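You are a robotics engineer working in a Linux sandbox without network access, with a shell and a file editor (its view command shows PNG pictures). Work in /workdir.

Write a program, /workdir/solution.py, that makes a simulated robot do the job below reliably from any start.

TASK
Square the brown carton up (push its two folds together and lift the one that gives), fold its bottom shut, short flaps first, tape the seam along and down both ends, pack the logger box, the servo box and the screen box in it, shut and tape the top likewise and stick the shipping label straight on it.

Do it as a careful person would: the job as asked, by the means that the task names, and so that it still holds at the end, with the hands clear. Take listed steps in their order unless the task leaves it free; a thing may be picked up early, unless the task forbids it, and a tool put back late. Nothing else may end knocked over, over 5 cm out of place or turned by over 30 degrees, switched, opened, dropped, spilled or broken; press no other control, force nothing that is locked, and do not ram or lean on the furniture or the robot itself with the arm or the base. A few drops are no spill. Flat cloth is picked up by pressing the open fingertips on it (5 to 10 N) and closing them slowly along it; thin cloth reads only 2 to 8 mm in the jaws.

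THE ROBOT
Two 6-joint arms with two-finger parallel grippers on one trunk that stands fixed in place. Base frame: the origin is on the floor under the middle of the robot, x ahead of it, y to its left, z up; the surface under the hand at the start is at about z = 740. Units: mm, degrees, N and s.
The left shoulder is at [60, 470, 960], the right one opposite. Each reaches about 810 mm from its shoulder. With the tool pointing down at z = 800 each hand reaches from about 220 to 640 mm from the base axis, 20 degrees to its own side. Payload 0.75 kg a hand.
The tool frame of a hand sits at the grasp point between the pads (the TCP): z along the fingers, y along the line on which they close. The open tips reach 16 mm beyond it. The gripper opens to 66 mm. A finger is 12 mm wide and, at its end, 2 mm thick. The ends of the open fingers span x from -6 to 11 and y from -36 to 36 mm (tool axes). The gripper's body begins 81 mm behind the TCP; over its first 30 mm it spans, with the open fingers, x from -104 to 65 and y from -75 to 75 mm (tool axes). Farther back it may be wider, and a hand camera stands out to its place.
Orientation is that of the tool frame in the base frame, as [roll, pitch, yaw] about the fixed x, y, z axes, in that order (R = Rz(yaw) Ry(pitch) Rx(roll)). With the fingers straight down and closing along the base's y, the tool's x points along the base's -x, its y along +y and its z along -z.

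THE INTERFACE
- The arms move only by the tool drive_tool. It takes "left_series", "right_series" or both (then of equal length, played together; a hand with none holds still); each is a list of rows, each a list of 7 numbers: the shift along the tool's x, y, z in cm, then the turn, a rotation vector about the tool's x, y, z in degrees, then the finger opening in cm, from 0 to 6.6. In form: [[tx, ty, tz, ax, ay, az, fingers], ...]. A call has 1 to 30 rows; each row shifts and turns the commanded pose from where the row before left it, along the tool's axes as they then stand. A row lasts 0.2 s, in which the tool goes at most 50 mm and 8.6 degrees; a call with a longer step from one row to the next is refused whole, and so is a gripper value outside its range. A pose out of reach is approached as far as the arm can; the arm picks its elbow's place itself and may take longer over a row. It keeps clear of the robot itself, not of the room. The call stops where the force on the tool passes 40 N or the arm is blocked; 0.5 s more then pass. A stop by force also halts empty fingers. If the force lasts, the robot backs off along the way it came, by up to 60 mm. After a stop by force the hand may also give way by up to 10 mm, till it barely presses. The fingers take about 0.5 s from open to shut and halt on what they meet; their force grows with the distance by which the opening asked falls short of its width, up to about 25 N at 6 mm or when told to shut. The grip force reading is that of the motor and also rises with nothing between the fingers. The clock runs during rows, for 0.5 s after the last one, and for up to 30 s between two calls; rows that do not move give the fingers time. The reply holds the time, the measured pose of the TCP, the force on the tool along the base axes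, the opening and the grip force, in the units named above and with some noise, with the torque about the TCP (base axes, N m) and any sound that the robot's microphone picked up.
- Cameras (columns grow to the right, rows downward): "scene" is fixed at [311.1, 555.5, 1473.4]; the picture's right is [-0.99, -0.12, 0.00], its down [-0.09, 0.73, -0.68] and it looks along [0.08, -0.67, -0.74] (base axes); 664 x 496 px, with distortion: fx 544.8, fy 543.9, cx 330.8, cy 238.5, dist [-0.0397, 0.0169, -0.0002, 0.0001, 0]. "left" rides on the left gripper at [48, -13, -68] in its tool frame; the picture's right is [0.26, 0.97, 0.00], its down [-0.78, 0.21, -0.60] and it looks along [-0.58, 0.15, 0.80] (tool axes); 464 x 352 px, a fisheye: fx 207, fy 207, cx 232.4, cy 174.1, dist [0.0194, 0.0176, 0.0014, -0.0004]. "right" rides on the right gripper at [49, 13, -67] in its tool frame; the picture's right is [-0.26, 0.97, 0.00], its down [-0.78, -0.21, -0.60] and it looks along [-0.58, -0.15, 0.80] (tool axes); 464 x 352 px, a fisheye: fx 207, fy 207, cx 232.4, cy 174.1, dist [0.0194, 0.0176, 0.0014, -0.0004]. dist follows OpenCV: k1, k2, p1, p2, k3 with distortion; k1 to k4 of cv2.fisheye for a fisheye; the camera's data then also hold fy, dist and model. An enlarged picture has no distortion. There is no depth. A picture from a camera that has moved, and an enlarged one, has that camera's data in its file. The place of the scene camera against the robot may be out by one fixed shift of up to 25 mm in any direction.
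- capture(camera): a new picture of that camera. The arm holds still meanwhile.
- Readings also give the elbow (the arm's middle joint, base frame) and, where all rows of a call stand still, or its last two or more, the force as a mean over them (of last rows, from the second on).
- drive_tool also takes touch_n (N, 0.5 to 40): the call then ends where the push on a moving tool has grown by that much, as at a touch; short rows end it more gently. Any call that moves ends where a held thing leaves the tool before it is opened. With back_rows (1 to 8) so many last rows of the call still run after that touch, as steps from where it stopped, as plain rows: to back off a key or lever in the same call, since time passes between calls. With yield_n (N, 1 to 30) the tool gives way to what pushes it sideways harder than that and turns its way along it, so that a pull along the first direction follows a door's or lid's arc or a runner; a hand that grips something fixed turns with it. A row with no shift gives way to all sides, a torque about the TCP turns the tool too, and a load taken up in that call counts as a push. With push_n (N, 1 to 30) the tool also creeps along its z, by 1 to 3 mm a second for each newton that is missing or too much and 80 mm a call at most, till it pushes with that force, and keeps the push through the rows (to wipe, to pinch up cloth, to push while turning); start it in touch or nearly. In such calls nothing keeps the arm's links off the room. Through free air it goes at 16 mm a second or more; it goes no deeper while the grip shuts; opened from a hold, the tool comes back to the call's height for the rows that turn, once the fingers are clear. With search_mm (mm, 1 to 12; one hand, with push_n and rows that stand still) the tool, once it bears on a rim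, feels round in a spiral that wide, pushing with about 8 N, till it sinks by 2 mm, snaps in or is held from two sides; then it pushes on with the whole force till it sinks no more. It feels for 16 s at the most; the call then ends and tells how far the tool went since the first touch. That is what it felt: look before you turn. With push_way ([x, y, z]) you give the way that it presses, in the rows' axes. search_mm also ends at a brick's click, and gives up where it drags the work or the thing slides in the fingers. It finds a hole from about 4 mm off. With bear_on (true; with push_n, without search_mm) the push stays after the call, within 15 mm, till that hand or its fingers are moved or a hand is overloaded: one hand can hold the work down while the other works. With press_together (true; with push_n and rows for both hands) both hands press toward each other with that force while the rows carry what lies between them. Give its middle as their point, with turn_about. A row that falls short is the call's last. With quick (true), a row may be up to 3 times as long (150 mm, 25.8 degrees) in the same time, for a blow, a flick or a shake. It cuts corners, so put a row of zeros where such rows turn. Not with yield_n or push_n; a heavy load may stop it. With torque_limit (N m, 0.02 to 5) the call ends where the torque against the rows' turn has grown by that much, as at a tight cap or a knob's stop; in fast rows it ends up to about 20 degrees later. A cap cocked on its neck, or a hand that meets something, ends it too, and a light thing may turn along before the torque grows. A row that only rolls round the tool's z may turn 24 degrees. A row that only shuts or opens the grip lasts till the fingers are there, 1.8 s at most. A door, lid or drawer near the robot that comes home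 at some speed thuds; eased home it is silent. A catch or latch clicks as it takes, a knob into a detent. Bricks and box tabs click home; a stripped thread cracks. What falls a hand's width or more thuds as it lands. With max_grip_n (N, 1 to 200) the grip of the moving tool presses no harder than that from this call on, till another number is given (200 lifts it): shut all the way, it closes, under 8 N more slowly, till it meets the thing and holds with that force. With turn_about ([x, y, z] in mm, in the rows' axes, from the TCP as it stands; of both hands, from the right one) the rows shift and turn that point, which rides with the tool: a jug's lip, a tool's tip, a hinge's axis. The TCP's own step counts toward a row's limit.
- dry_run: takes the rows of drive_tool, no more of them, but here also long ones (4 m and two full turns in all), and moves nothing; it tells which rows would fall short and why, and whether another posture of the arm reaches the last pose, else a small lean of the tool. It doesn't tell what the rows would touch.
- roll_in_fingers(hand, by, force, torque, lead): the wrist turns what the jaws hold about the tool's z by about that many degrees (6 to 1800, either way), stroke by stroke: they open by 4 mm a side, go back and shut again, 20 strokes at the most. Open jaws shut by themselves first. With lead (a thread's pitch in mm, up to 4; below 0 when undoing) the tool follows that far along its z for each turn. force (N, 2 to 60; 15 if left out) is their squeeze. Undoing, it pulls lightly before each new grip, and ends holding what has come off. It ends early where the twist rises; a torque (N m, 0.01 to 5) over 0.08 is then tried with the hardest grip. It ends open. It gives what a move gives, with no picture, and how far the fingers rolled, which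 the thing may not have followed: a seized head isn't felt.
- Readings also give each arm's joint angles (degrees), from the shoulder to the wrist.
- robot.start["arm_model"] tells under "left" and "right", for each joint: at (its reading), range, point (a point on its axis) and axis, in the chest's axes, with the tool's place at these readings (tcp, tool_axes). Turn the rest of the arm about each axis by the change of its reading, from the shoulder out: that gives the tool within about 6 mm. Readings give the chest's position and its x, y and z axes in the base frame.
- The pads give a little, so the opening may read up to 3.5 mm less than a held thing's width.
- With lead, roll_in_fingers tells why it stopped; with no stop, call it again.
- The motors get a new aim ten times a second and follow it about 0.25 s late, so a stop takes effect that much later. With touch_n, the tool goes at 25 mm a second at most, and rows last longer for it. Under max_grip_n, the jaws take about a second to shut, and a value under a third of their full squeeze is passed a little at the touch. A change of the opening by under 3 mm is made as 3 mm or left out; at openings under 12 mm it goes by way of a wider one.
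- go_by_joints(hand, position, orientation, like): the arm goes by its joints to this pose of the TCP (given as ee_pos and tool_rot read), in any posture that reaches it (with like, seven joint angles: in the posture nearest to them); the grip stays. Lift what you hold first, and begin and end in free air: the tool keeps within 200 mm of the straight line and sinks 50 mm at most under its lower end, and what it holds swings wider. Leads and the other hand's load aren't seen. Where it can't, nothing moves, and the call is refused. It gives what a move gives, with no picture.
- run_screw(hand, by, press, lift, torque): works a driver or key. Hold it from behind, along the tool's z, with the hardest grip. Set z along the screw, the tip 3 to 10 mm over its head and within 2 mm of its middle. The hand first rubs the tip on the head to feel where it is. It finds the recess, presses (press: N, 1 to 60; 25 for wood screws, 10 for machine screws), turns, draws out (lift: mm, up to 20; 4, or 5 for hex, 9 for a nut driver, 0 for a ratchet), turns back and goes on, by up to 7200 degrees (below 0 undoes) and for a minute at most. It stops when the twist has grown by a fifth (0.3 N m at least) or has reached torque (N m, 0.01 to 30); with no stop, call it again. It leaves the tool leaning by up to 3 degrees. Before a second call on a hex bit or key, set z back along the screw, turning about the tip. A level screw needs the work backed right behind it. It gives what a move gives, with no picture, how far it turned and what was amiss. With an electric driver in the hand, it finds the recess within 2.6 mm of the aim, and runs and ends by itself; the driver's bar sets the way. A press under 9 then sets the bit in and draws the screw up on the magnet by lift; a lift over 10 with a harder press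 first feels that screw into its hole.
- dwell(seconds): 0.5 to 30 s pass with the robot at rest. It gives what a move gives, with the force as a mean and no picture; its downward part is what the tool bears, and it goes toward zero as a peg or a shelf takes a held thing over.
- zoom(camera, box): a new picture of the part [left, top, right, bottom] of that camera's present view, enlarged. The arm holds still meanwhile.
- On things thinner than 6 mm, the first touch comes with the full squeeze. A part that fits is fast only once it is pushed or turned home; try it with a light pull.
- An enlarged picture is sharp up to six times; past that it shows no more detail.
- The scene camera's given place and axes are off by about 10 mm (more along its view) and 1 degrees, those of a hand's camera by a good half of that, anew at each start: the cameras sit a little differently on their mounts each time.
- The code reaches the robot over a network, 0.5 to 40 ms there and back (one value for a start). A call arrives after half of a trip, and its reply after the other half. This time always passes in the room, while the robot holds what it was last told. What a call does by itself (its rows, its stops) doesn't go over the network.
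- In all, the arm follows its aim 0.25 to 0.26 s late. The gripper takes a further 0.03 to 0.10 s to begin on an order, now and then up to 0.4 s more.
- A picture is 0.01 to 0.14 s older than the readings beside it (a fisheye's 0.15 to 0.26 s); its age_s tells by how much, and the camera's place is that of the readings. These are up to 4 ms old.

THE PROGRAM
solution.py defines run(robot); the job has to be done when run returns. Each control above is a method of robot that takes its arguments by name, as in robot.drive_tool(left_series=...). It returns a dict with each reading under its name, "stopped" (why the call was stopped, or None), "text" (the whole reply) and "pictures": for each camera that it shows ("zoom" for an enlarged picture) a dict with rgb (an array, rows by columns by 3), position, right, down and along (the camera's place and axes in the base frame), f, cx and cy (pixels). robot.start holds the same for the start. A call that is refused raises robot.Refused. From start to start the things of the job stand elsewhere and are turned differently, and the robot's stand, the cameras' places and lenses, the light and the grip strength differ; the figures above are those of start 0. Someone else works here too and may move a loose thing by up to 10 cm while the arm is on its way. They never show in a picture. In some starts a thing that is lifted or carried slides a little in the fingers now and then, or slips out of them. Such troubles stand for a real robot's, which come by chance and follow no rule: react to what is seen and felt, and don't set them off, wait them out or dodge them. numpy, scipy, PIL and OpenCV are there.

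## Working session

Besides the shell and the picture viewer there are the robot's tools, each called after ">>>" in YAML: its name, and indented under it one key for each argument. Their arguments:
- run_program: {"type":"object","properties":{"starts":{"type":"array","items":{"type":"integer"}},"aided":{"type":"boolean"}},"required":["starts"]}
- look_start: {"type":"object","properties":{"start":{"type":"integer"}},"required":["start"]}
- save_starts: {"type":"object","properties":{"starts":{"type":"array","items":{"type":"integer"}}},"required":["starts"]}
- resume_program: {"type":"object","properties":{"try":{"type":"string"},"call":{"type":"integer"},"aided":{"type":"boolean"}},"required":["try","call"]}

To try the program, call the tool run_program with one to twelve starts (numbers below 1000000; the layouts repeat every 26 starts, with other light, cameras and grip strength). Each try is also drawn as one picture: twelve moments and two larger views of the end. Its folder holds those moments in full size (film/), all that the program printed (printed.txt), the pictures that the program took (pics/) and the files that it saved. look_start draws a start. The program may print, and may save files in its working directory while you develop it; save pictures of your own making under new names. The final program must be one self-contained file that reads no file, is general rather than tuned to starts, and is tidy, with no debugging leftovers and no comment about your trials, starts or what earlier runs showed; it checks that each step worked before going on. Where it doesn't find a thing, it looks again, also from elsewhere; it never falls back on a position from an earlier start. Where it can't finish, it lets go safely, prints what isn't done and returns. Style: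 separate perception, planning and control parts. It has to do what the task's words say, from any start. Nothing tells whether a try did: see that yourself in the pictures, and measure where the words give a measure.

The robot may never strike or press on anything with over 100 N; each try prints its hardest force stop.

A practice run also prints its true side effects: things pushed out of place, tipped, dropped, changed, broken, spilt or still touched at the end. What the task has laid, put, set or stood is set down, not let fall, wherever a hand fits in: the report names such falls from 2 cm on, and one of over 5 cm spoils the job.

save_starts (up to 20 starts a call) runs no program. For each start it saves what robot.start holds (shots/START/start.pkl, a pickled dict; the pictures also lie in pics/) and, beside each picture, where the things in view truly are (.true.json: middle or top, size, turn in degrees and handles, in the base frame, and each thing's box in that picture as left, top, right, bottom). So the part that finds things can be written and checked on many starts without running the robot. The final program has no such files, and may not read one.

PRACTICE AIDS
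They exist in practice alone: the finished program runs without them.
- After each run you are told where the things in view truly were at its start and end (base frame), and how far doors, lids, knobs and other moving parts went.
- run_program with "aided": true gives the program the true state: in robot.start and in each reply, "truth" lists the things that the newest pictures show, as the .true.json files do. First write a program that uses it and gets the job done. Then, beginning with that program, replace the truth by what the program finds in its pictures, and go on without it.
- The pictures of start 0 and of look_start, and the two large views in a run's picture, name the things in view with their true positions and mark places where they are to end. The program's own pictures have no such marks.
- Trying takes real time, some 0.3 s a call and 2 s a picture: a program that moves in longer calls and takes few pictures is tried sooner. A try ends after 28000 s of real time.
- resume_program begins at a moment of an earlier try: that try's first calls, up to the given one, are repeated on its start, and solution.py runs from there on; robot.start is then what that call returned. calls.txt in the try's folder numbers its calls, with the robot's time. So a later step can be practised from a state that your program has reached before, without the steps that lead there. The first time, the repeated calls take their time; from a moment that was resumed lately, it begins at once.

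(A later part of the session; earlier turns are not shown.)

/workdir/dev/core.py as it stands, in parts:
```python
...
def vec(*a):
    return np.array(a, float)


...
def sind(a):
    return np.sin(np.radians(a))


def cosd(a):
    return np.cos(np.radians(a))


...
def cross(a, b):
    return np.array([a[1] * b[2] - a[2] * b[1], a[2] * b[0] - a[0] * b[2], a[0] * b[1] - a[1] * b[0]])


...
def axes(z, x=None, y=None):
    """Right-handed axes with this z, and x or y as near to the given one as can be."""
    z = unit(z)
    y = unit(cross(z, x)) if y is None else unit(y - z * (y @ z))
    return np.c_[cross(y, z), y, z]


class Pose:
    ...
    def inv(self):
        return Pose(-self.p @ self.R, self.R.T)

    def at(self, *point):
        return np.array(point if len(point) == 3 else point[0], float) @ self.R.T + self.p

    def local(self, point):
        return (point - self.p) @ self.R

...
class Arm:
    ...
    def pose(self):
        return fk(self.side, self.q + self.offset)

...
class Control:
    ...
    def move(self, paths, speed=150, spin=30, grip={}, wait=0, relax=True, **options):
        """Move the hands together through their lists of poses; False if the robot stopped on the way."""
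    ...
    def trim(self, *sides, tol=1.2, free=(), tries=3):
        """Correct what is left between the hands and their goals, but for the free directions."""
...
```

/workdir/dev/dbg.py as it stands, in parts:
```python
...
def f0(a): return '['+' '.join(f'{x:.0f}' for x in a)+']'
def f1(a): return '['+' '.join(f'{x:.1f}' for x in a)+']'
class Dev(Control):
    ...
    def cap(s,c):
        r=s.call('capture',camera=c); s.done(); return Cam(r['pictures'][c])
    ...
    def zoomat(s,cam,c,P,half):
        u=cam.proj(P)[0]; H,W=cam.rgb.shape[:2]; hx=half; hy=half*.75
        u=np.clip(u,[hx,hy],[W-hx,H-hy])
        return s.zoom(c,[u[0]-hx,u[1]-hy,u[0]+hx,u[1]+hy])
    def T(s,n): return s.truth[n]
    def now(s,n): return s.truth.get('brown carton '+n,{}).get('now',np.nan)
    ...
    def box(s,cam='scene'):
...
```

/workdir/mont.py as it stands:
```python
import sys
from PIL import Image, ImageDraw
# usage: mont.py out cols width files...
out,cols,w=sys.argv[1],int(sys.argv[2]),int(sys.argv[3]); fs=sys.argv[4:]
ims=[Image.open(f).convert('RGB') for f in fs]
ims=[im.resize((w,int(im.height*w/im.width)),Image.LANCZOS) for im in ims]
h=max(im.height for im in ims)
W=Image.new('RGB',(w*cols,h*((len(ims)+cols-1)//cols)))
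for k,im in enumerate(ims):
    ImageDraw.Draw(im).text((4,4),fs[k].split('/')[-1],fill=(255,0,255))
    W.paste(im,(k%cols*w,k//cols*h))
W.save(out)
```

View /workdir/tmp/m.png

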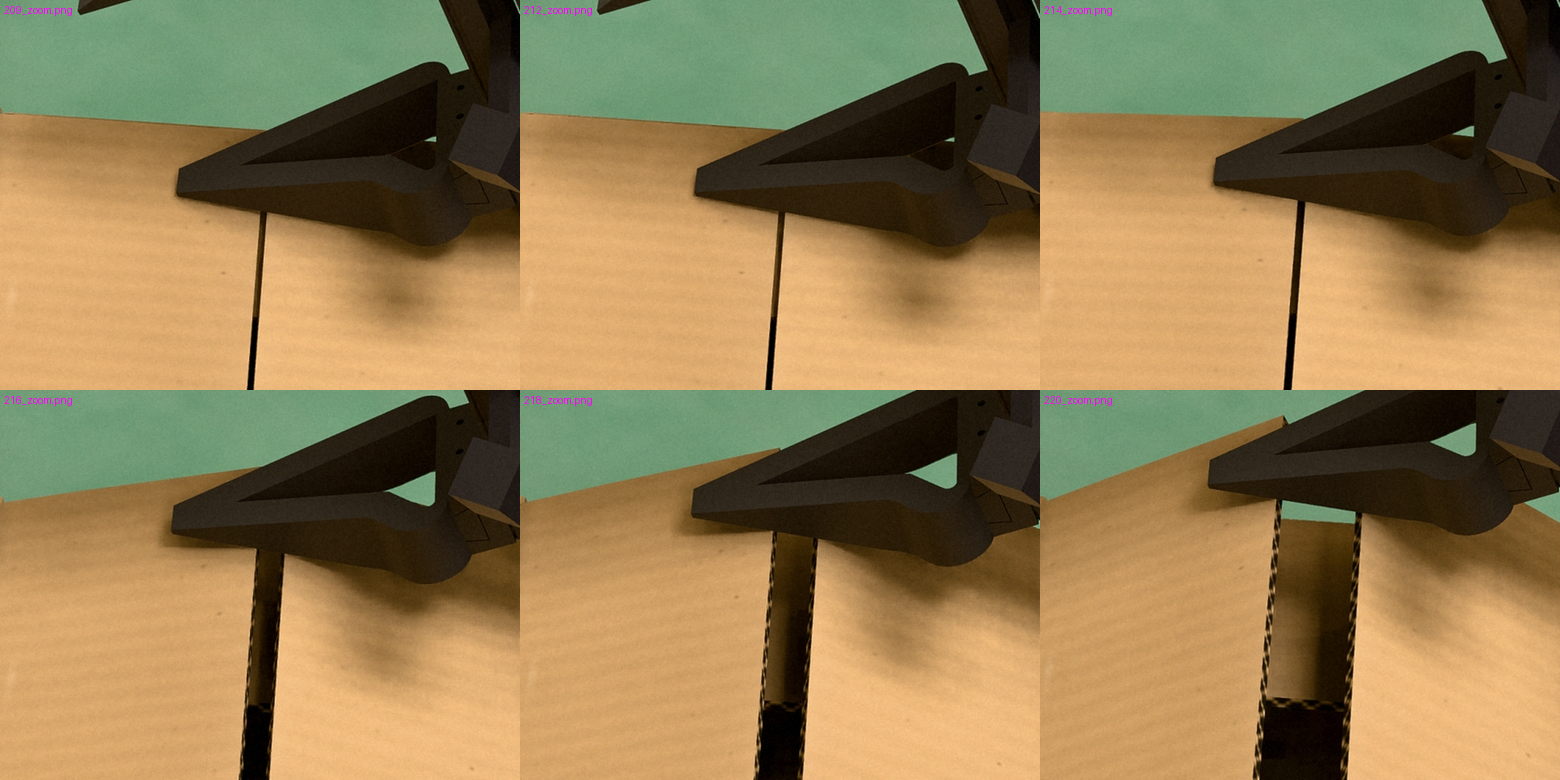

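```bash
cd /workdir && cat > solution.py <<'E'
import sys; sys.path.insert(0,'/workdir/dev')
from dbg import *
def run(robot):
    c=Dev(robot,0); L,R=c['left'],c['right']
    B=c.box(); T=Pose(B.at(0,-45.5,0),axes(Z,x=B.R[:,2]))
    nw=lambda:f"long {c.now('front bottom flap')}/{c.now('back bottom flap')} sw {c.now('back top flap')} {c.now('left wall')} {f0(c.T('brown carton back wall')['centre'])} tip {f1(T.local(L.pose.at(0,-L.gap/2-2,16)))} F{f0(L.force)} g{L.gap}"
    sc=c.cap('scene')
    def pic(): c.zoomat(sc,'scene',T.at(-10,-40,15),75)
    R.push=(0*Z,Z); c.move(dict(right=R.goal+Z*8),speed=30); print(nw()); pic()
    L.push=(0*Z,Z); g=L.goal
    for z in (0,8,16,30):
        c.move(dict(left=g+Z*z),speed=40); print(z,nw()); pic()
    c.cap('left')
E
```

```text
(no output)
```

>>> resume_program:
  try: "052_start0"
  call: 178
  aided: true

```text
start 0: the program ran to its end; ended at 218 s after 13 calls; force stops 0; side effects: parcel back bottom is still touched; parcel gun is still touched; picture: runs/057_start0/film.png
truly, at the start (base frame, mm): brown carton middle [324.0, -44.0, 742.0], turned -94.0 degrees; logger box middle [542.0, 143.0, 760.0], turned -27.0 degrees; brown carton inside top [284.0, -41.0, 818.0], turned -94.0 degrees; servo box middle [605.0, -196.0, 757.0], turned 141.0 degrees; screen box middle [520.0, -31.0, 755.0], turned 75.0 degrees; shipping label middle [539.0, -321.0, 815.0], turned -87.0 degrees; brown carton back top flap middle [396.0, -200.0, 751.0], turned to 0.0 degrees (shut 90.0, open 0.0); brown carton back wall middle [312.0, -194.0, 751.0], turned to 178.0 degrees (shut 90.0, open 0.0); brown carton back bottom flap middle [229.0, -187.0, 751.0], turned to 0.0 degrees (shut 90.0, open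 0.0); brown carton front top flap middle [407.0, -51.0, 742.0], turned to 0.0 degrees (shut 90.0, open 0.0); label feeder middle [565.0, -320.0, 777.0], turned -87.0 degrees; brown carton left top flap middle [406.0, -15.0, 748.0], turned to 0.0 degrees (shut 90.0, open 0.0); brown carton left wall middle [327.0, -9.0, 748.0], turned to 2.0 degrees (shut 90.0, open 0.0); brown carton front bottom flap middle [240.0, -38.0, 742.0], turned to 0.0 degrees (shut 90.0, open 0.0); brown carton left bottom flap middle [247.0, -3.0, 748.0], turned to 0.0 degrees (shut 90.0, open 0.0); red tape gun middle [458.0, -501.0, 769.0], turned 3.0 degrees
truly, at the end (base frame, mm): brown carton middle [251.0, -10.0, 868.0], turned -88.0 degrees; logger box middle [542.0, 143.0, 760.0], turned -27.0 degrees; brown carton inside top [323.0, -4.0, 916.0], turned -88.0 degrees; servo box middle [605.0, -196.0, 757.0], turned 141.0 degrees; screen box middle [520.0, -31.0, 755.0], turned 75.0 degrees; shipping label middle [539.0, -321.0, 815.0], turned -87.0 degrees; brown carton right bottom flap middle [325.0, -77.0, 924.0], turned to 89.6 degrees (shut 90.0, open 0.0); red tape gun middle [319.0, 2.0, 1071.0], turned 92.0 degrees; brown carton right wall middle [332.0, -118.0, 885.0], turned to 89.9 degrees (shut 90.0, open 0.0); brown carton back bottom flap middle [360.0, -1.0, 930.0], turned to 84.1 degrees (shut 90.0, open 0.0); brown carton front bottom flap middle [284.0, -5.0, 918.0], turned to 88.5 degrees (shut 90.0, open 0.0); brown carton back wall middle [404.0, -3.0, 885.0], turned to 90.1 degrees (shut 90.0, open 0.0); brown carton left bottom flap middle [320.0, 70.0, 912.0], turned to 89.6 degrees (shut 90.0, open 0.0); brown carton back top flap middle [413.0, -9.0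, 802.0], turned to 1.2 degrees (shut 90.0, open 0.0); brown carton left wall middle [324.0, 105.0, 868.0], turned to 89.9 degrees (shut 90.0, open 0.0); brown carton left top flap middle [333.0, 98.0, 789.0], turned to 1.3 degrees (shut 90.0, open 0.0)
truly, parts that move: brown carton back top flap turns from 90 (shut) to 0 (open) degrees: 0 at the start, 0 to 3.9 on the way, 1.2 at the end; brown carton back wall turns from 90 (shut) to 0 (open) degrees: 178 at the start, 90.1 to 178 on the way, 90.1 at the end; brown carton back bottom flap turns from 90 (shut) to 0 (open) degrees: 0 at the start, 0 to 90.3 on the way, 84.1 at the end; brown carton front top flap turns from 90 (shut) to 0 (open) degrees: 0 at the start, 0 to 6 on the way, 6 at the end; brown carton left top flap turns from 90 (shut) to 0 (open) degrees: 0 at the start, 0 to 1.3 on the way, 1.3 at the end; brown carton left wall turns from 90 (shut) to 0 (open) degrees: 2 at the start, 2 to 89.9 on the way, 89.9 at the end; brown carton front bottom flap turns from 90 (shut) to 0 (open) degrees: 0 at the start, 0 to 90.3 on the way, 88.5 at the end; brown carton left bottom flap turns from 90 (shut) to 0 (open) degrees: 0 at the start, 0 to 90 on the way, 89.6 at the end
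resumed; match 0.06 call 186
     box [319 -5 861] u[0.02, -1.0, 0.0] v[0.0, -0.0, -1.0] th90 bot(f,r,b,l) 90 - 90 90 top 6 - 4 1 res 0.8
long 90.3/90.3 sw 3.8 89.9 [396 -4 861] tip [23.3 -87.2 2.1] F[-2 -1 15] g63.4
0 long 90.2/90.2 sw 3.9 89.9 [396 -4 861] tip [23.2 -87.3 2.1] F[1 -6 -3] g65.5
8 long 88.6/86.9 sw 1.2 89.9 [402 -1 869] tip [27.9 -84.9 11.4] F[1 -5 -2] g66.0
16 long 88.6/84.2 sw 1.2 89.9 [404 0 878] tip [27.7 -84.8 19.1] F[1 2 -3] g66.0
30 long 88.5/84.1 sw 1.2 89.9 [404 -3 885] tip [27.4 -84.1 31.8] F[-1 -2 -2] g66.0
```

```bash
cd /workdir && python mont.py tmp/m.png 3 520 runs/057_start0/pics/*zoom.png runs/057_start0/pics/*left.png
```

```text
(no output)
```

View /workdir/tmp/m.png

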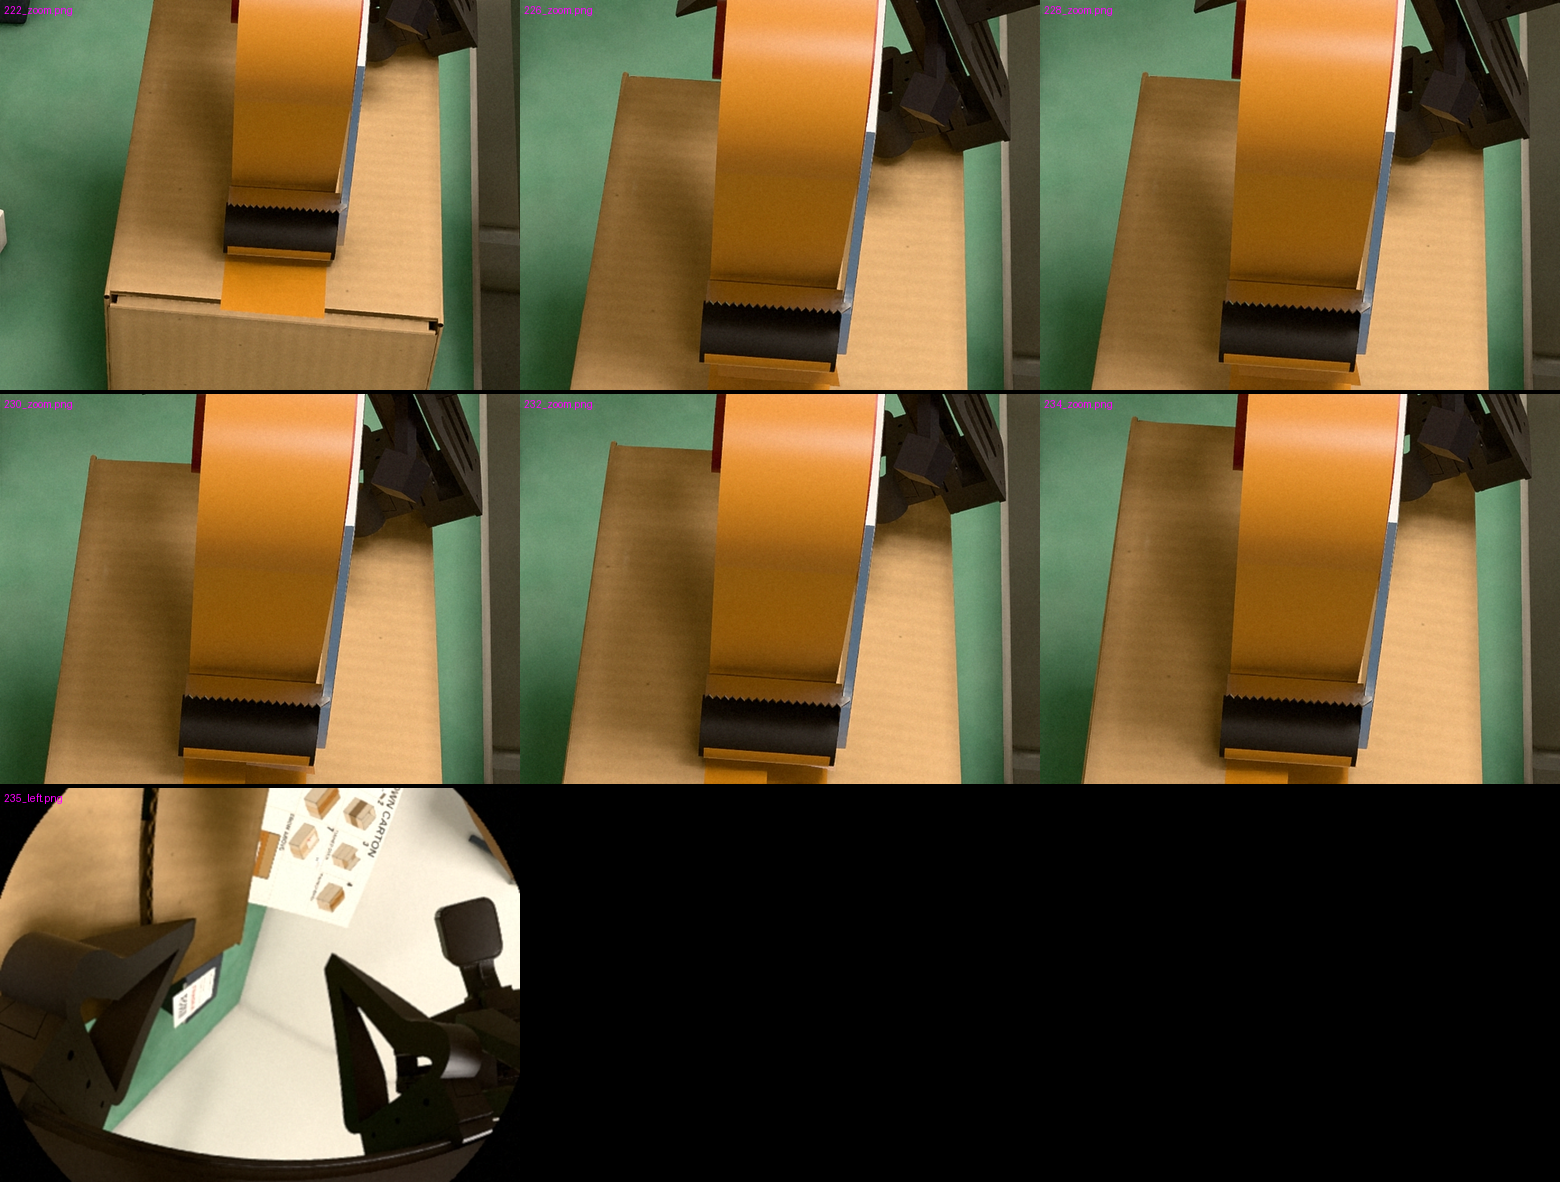

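```bash
cd /workdir && cat > solution.py <<'E'
import sys; sys.path.insert(0,'/workdir/dev')
from dbg import *
I=Pose((-42,18,23),np.c_[(-cosd(37.5),0,sind(37.5)),Y,(-sind(37.5),0,-cosd(37.5))])
def run(robot):
    c=Dev(robot,0); L,R=c['left'],c['right']
    B=c.box(); c.mem['T']=T=Pose(B.at(0,-45.5,0),axes(Z,x=B.R[:,2]))
    def nw():
        t=T.local(L.pose.at(0,-L.gap/2-2,16)); p=c.now('back bottom flap')
        return f"long {c.now('front bottom flap')}/{p} sw {c.now('back top flap')} {f0(c.T('brown carton back wall')['centre'])} tip {f1(t)} over {t[2]-(76.75-t[0])/np.tan(np.radians(p)):.1f} F{f0(L.force)} g{L.gap}"
    def hold(x,a,z,e=26,gap=66):
        Rm=axes(X*cosd(e)-Z*sind(e),x=Y); return T@Pose(vec(x,a,z+2)-Rm@vec(0,-(gap/2+2),16),Rm)
    def gun(a,z,ph):
        gx=Y*cosd(ph)-Z*sind(ph); gy=Y*sind(ph)+Z*cosd(ph); G=Pose((0,0,0),np.c_[gx,gy,cross(gx,gy)])
        return T@(G+(vec(0,a,z)-G.at(142,-51,0)))@I.inv()
    L.push=(-24*Z,vec(0,-35,16)); c.move(dict(left=hold(26,-85,0,32)),speed=30,relax=False,wait=10); print('hard',nw())
    L.push=(0*Z,Z)
    for z in (8,16,30): c.move(dict(left=hold(26,-85,z,32)),speed=40); print(z,nw())
    L.push=(-9*Z,vec(0,-43,0)); c.move(dict(left=hold(26,-85,0,23)),speed=30,relax=False); print('flat',nw())
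    P=[R.goal+Z*120,R.goal+vec(20,60,180),gun(20,140,10)+X*90,gun(105,70,30)+X*40,gun(105,25,42)]
    c.move(dict(right=P),speed=120); c.trim('right')
    R.push=(-Z*8,I.at(142,-51,0)); c.move(dict(right=gun(105,13.5,42)),speed=30,relax=False); print('down',nw())
    c.move(dict(right=gun(85,13.5,42)),speed=30,relax=False); print('roll',nw())
    L.push=(0*Z,Z)
    for z in (0,8,16): c.move(dict(left=hold(26,-85,z,23)),speed=40); print(z,nw())
E
```

```text
(no output)
```

>>> resume_program:
  try: "051_start0"
  call: 165
  aided: true

```text
start 0: the program ran to its end; ended at 223 s after 16 calls; force stops 0; side effects: parcel back bottom is still touched; parcel gun is still touched; picture: runs/058_start0/film.png
truly, at the start (base frame, mm): brown carton middle [324.0, -44.0, 742.0], turned -94.0 degrees; logger box middle [542.0, 143.0, 760.0], turned -27.0 degrees; brown carton inside top [284.0, -41.0, 818.0], turned -94.0 degrees; servo box middle [605.0, -196.0, 757.0], turned 141.0 degrees; screen box middle [520.0, -31.0, 755.0], turned 75.0 degrees; shipping label middle [539.0, -321.0, 815.0], turned -87.0 degrees; brown carton back top flap middle [396.0, -200.0, 751.0], turned to 0.0 degrees (shut 90.0, open 0.0); brown carton back wall middle [312.0, -194.0, 751.0], turned to 178.0 degrees (shut 90.0, open 0.0); brown carton back bottom flap middle [229.0, -187.0, 751.0], turned to 0.0 degrees (shut 90.0, open 0.0); brown carton front top flap middle [407.0, -51.0, 742.0], turned to 0.0 degrees (shut 90.0, open 0.0); label feeder middle [565.0, -320.0, 777.0], turned -87.0 degrees; brown carton left top flap middle [406.0, -15.0, 748.0], turned to 0.0 degrees (shut 90.0, open 0.0); brown carton left wall middle [327.0, -9.0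, 748.0], turned to 2.0 degrees (shut 90.0, open 0.0); brown carton front bottom flap middle [240.0, -38.0, 742.0], turned to 0.0 degrees (shut 90.0, open 0.0); brown carton left bottom flap middle [247.0, -3.0, 748.0], turned to 0.0 degrees (shut 90.0, open 0.0); red tape gun middle [458.0, -501.0, 769.0], turned 3.0 degrees
truly, at the end (base frame, mm): brown carton middle [254.0, -4.0, 860.0], turned -88.0 degrees; logger box middle [542.0, 143.0, 760.0], turned -27.0 degrees; brown carton inside top [327.0, -1.0, 906.0], turned -88.0 degrees; servo box middle [605.0, -196.0, 757.0], turned 141.0 degrees; screen box middle [520.0, -31.0, 755.0], turned 75.0 degrees; shipping label middle [539.0, -321.0, 815.0], turned -87.0 degrees; red tape gun middle [317.0, 7.0, 1056.0], turned 91.0 degrees; brown carton back bottom flap middle [365.0, 2.0, 916.0], turned to 90.0 degrees (shut 90.0, open 0.0); brown carton front bottom flap middle [288.0, -2.0, 909.0], turned to 89.2 degrees (shut 90.0, open 0.0); brown carton back wall middle [407.0, 3.0, 874.0], turned to 89.4 degrees (shut 90.0, open 0.0); brown carton left bottom flap middle [325.0, 74.0, 908.0], turned to 89.7 degrees (shut 90.0, open 0.0); brown carton back top flap middle [414.0, 2.0, 791.0], turned to 1.2 degrees (shut 90.0, open 0.0); brown carton left wall middle [327.0, 112.0, 865.0], turned to 90.6 degrees (shut 90.0, open 0.0); brown carton left top flap middle [335.0, 110.0, 786.0], turned to 1.5 degrees (shut 90.0, open 0.0); label feeder middle [565.0, -320.0, 777.0], turned -87.0 degrees
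truly, parts that move: brown carton back top flap turns from 90 (shut) to 0 (open) degrees: 0 at the start, 0 to 3.7 on the way, 1.2 at the end; brown carton back wall turns from 90 (shut) to 0 (open) degrees: 178 at the start, 89.4 to 178 on the way, 89.4 at the end; brown carton back bottom flap turns from 90 (shut) to 0 (open) degrees: 0 at the start, 0 to 90.3 on the way, 90 at the end; brown carton front top flap turns from 90 (shut) to 0 (open) degrees: 0 at the start, 0 to 17.8 on the way, 12.7 at the end; brown carton left top flap turns from 90 (shut) to 0 (open) degrees: 0 at the start, 0 to 1.5 on the way, 1.5 at the end; brown carton left wall turns from 90 (shut) to 0 (open) degrees: 2 at the start, 2 to 90.6 on the way, 90.6 at the end; brown carton front bottom flap turns from 90 (shut) to 0 (open) degrees: 0 at the start, 0 to 90 on the way, 89.2 at the end; brown carton left bottom flap turns from 90 (shut) to 0 (open) degrees: 0 at the start, 0 to 90 on the way, 89.7 at the end
resumed; match 0.0 call 178
     box [319 -5 861] u[0.02, -1.0, -0.0] v[0.0, 0.0, -1.0] th90 bot(f,r,b,l) 89 90 90 90 top 6 -1 3 - res 1.1
hard long 87.9/90.3 sw 3.7 [396 -4 862] tip [23.7 -87.6 2.3] over 2.6 F[-4 14 19] g62.8
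8 long 79.8/80.4 sw 1.2 [396 -2 867] tip [23.7 -85.4 14.5] over 5.6 F[-1 2 -1] g66.0
16 long 76.7/77.9 sw 1.2 [398 -1 872] tip [23.8 -84.9 20.8] over 9.4 F[4 -22 2] g65.5
30 long 66.8/70.8 sw 1.2 [404 -2 889] tip [23.8 -85.2 35.8] over 17.4 F[3 -20 3] g65.8
flat long 89.6/90.0 sw 1.2 [408 2 866] tip [34.8 -82.6 3.9] over 3.9 F[4 -1 10] g64.2
[190] >> heard: rip
down long 90.0/90.3 sw 1.2 [409 2 864] tip [36.1 -82.1 2.3] over 2.6 F[3 -1 10] g64.3
[191] >> heard: rip
roll long 90.0/90.3 sw 1.2 [409 2 864] tip [36.1 -82.1 2.3] over 2.6 F[3 -1 10] g64.3
0 long 90.0/90.3 sw 1.2 [409 2 864] tip [35.5 -82.3 2.4] over 2.6 F[5 -7 -3] g65.2
8 long 89.4/90.0 sw 1.2 [407 3 871] tip [32.5 -80.7 7.7] over 7.7 F[1 7 -5] g66.0
16 long 89.2/90.0 sw 1.2 [407 3 874] tip [31.6 -80.5 11.2] over 11.2 F[1 2 -8] g66.0
```

```bash
cd /workdir && ls dev runs | head -120
```

```text
dev:
__pycache__
base.py
bot.py
c1.py
c2.py
c3.py
core.py
dbg.py
fit.py
hand.py
hist.py
id.py
id2.py
id3.py
ortho.py
ov.py
shapes.py

runs:
003_start1
004_start0
005_start0
006_start0
007_start0
007_start15
007_start2
008_start0
009_start0
010_start0
011_start0
012_start0
013_start0
013_start15
014_start0
015_start0
015_start20
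015_start7
016_start0
017_start0
018_start0
019_start0
020_start0
021_start0
022_start0
023_start0
024_start0
025_start0
026_start0
027_start0
028_start0
029_start0
030_start0
031_start0
032_start0
033_start0
034_start0
035_start0
036_start0
037_start0
038_start0
039_start0
040_start0
041_start0
042_start0
043_start0
044_start0
045_start0
046_start0
047_start0
048_start0
049_start0
050_start0
051_start0
052_start0
053_start0
054_start0
055_start0
056_start0
057_start0
058_start0
```

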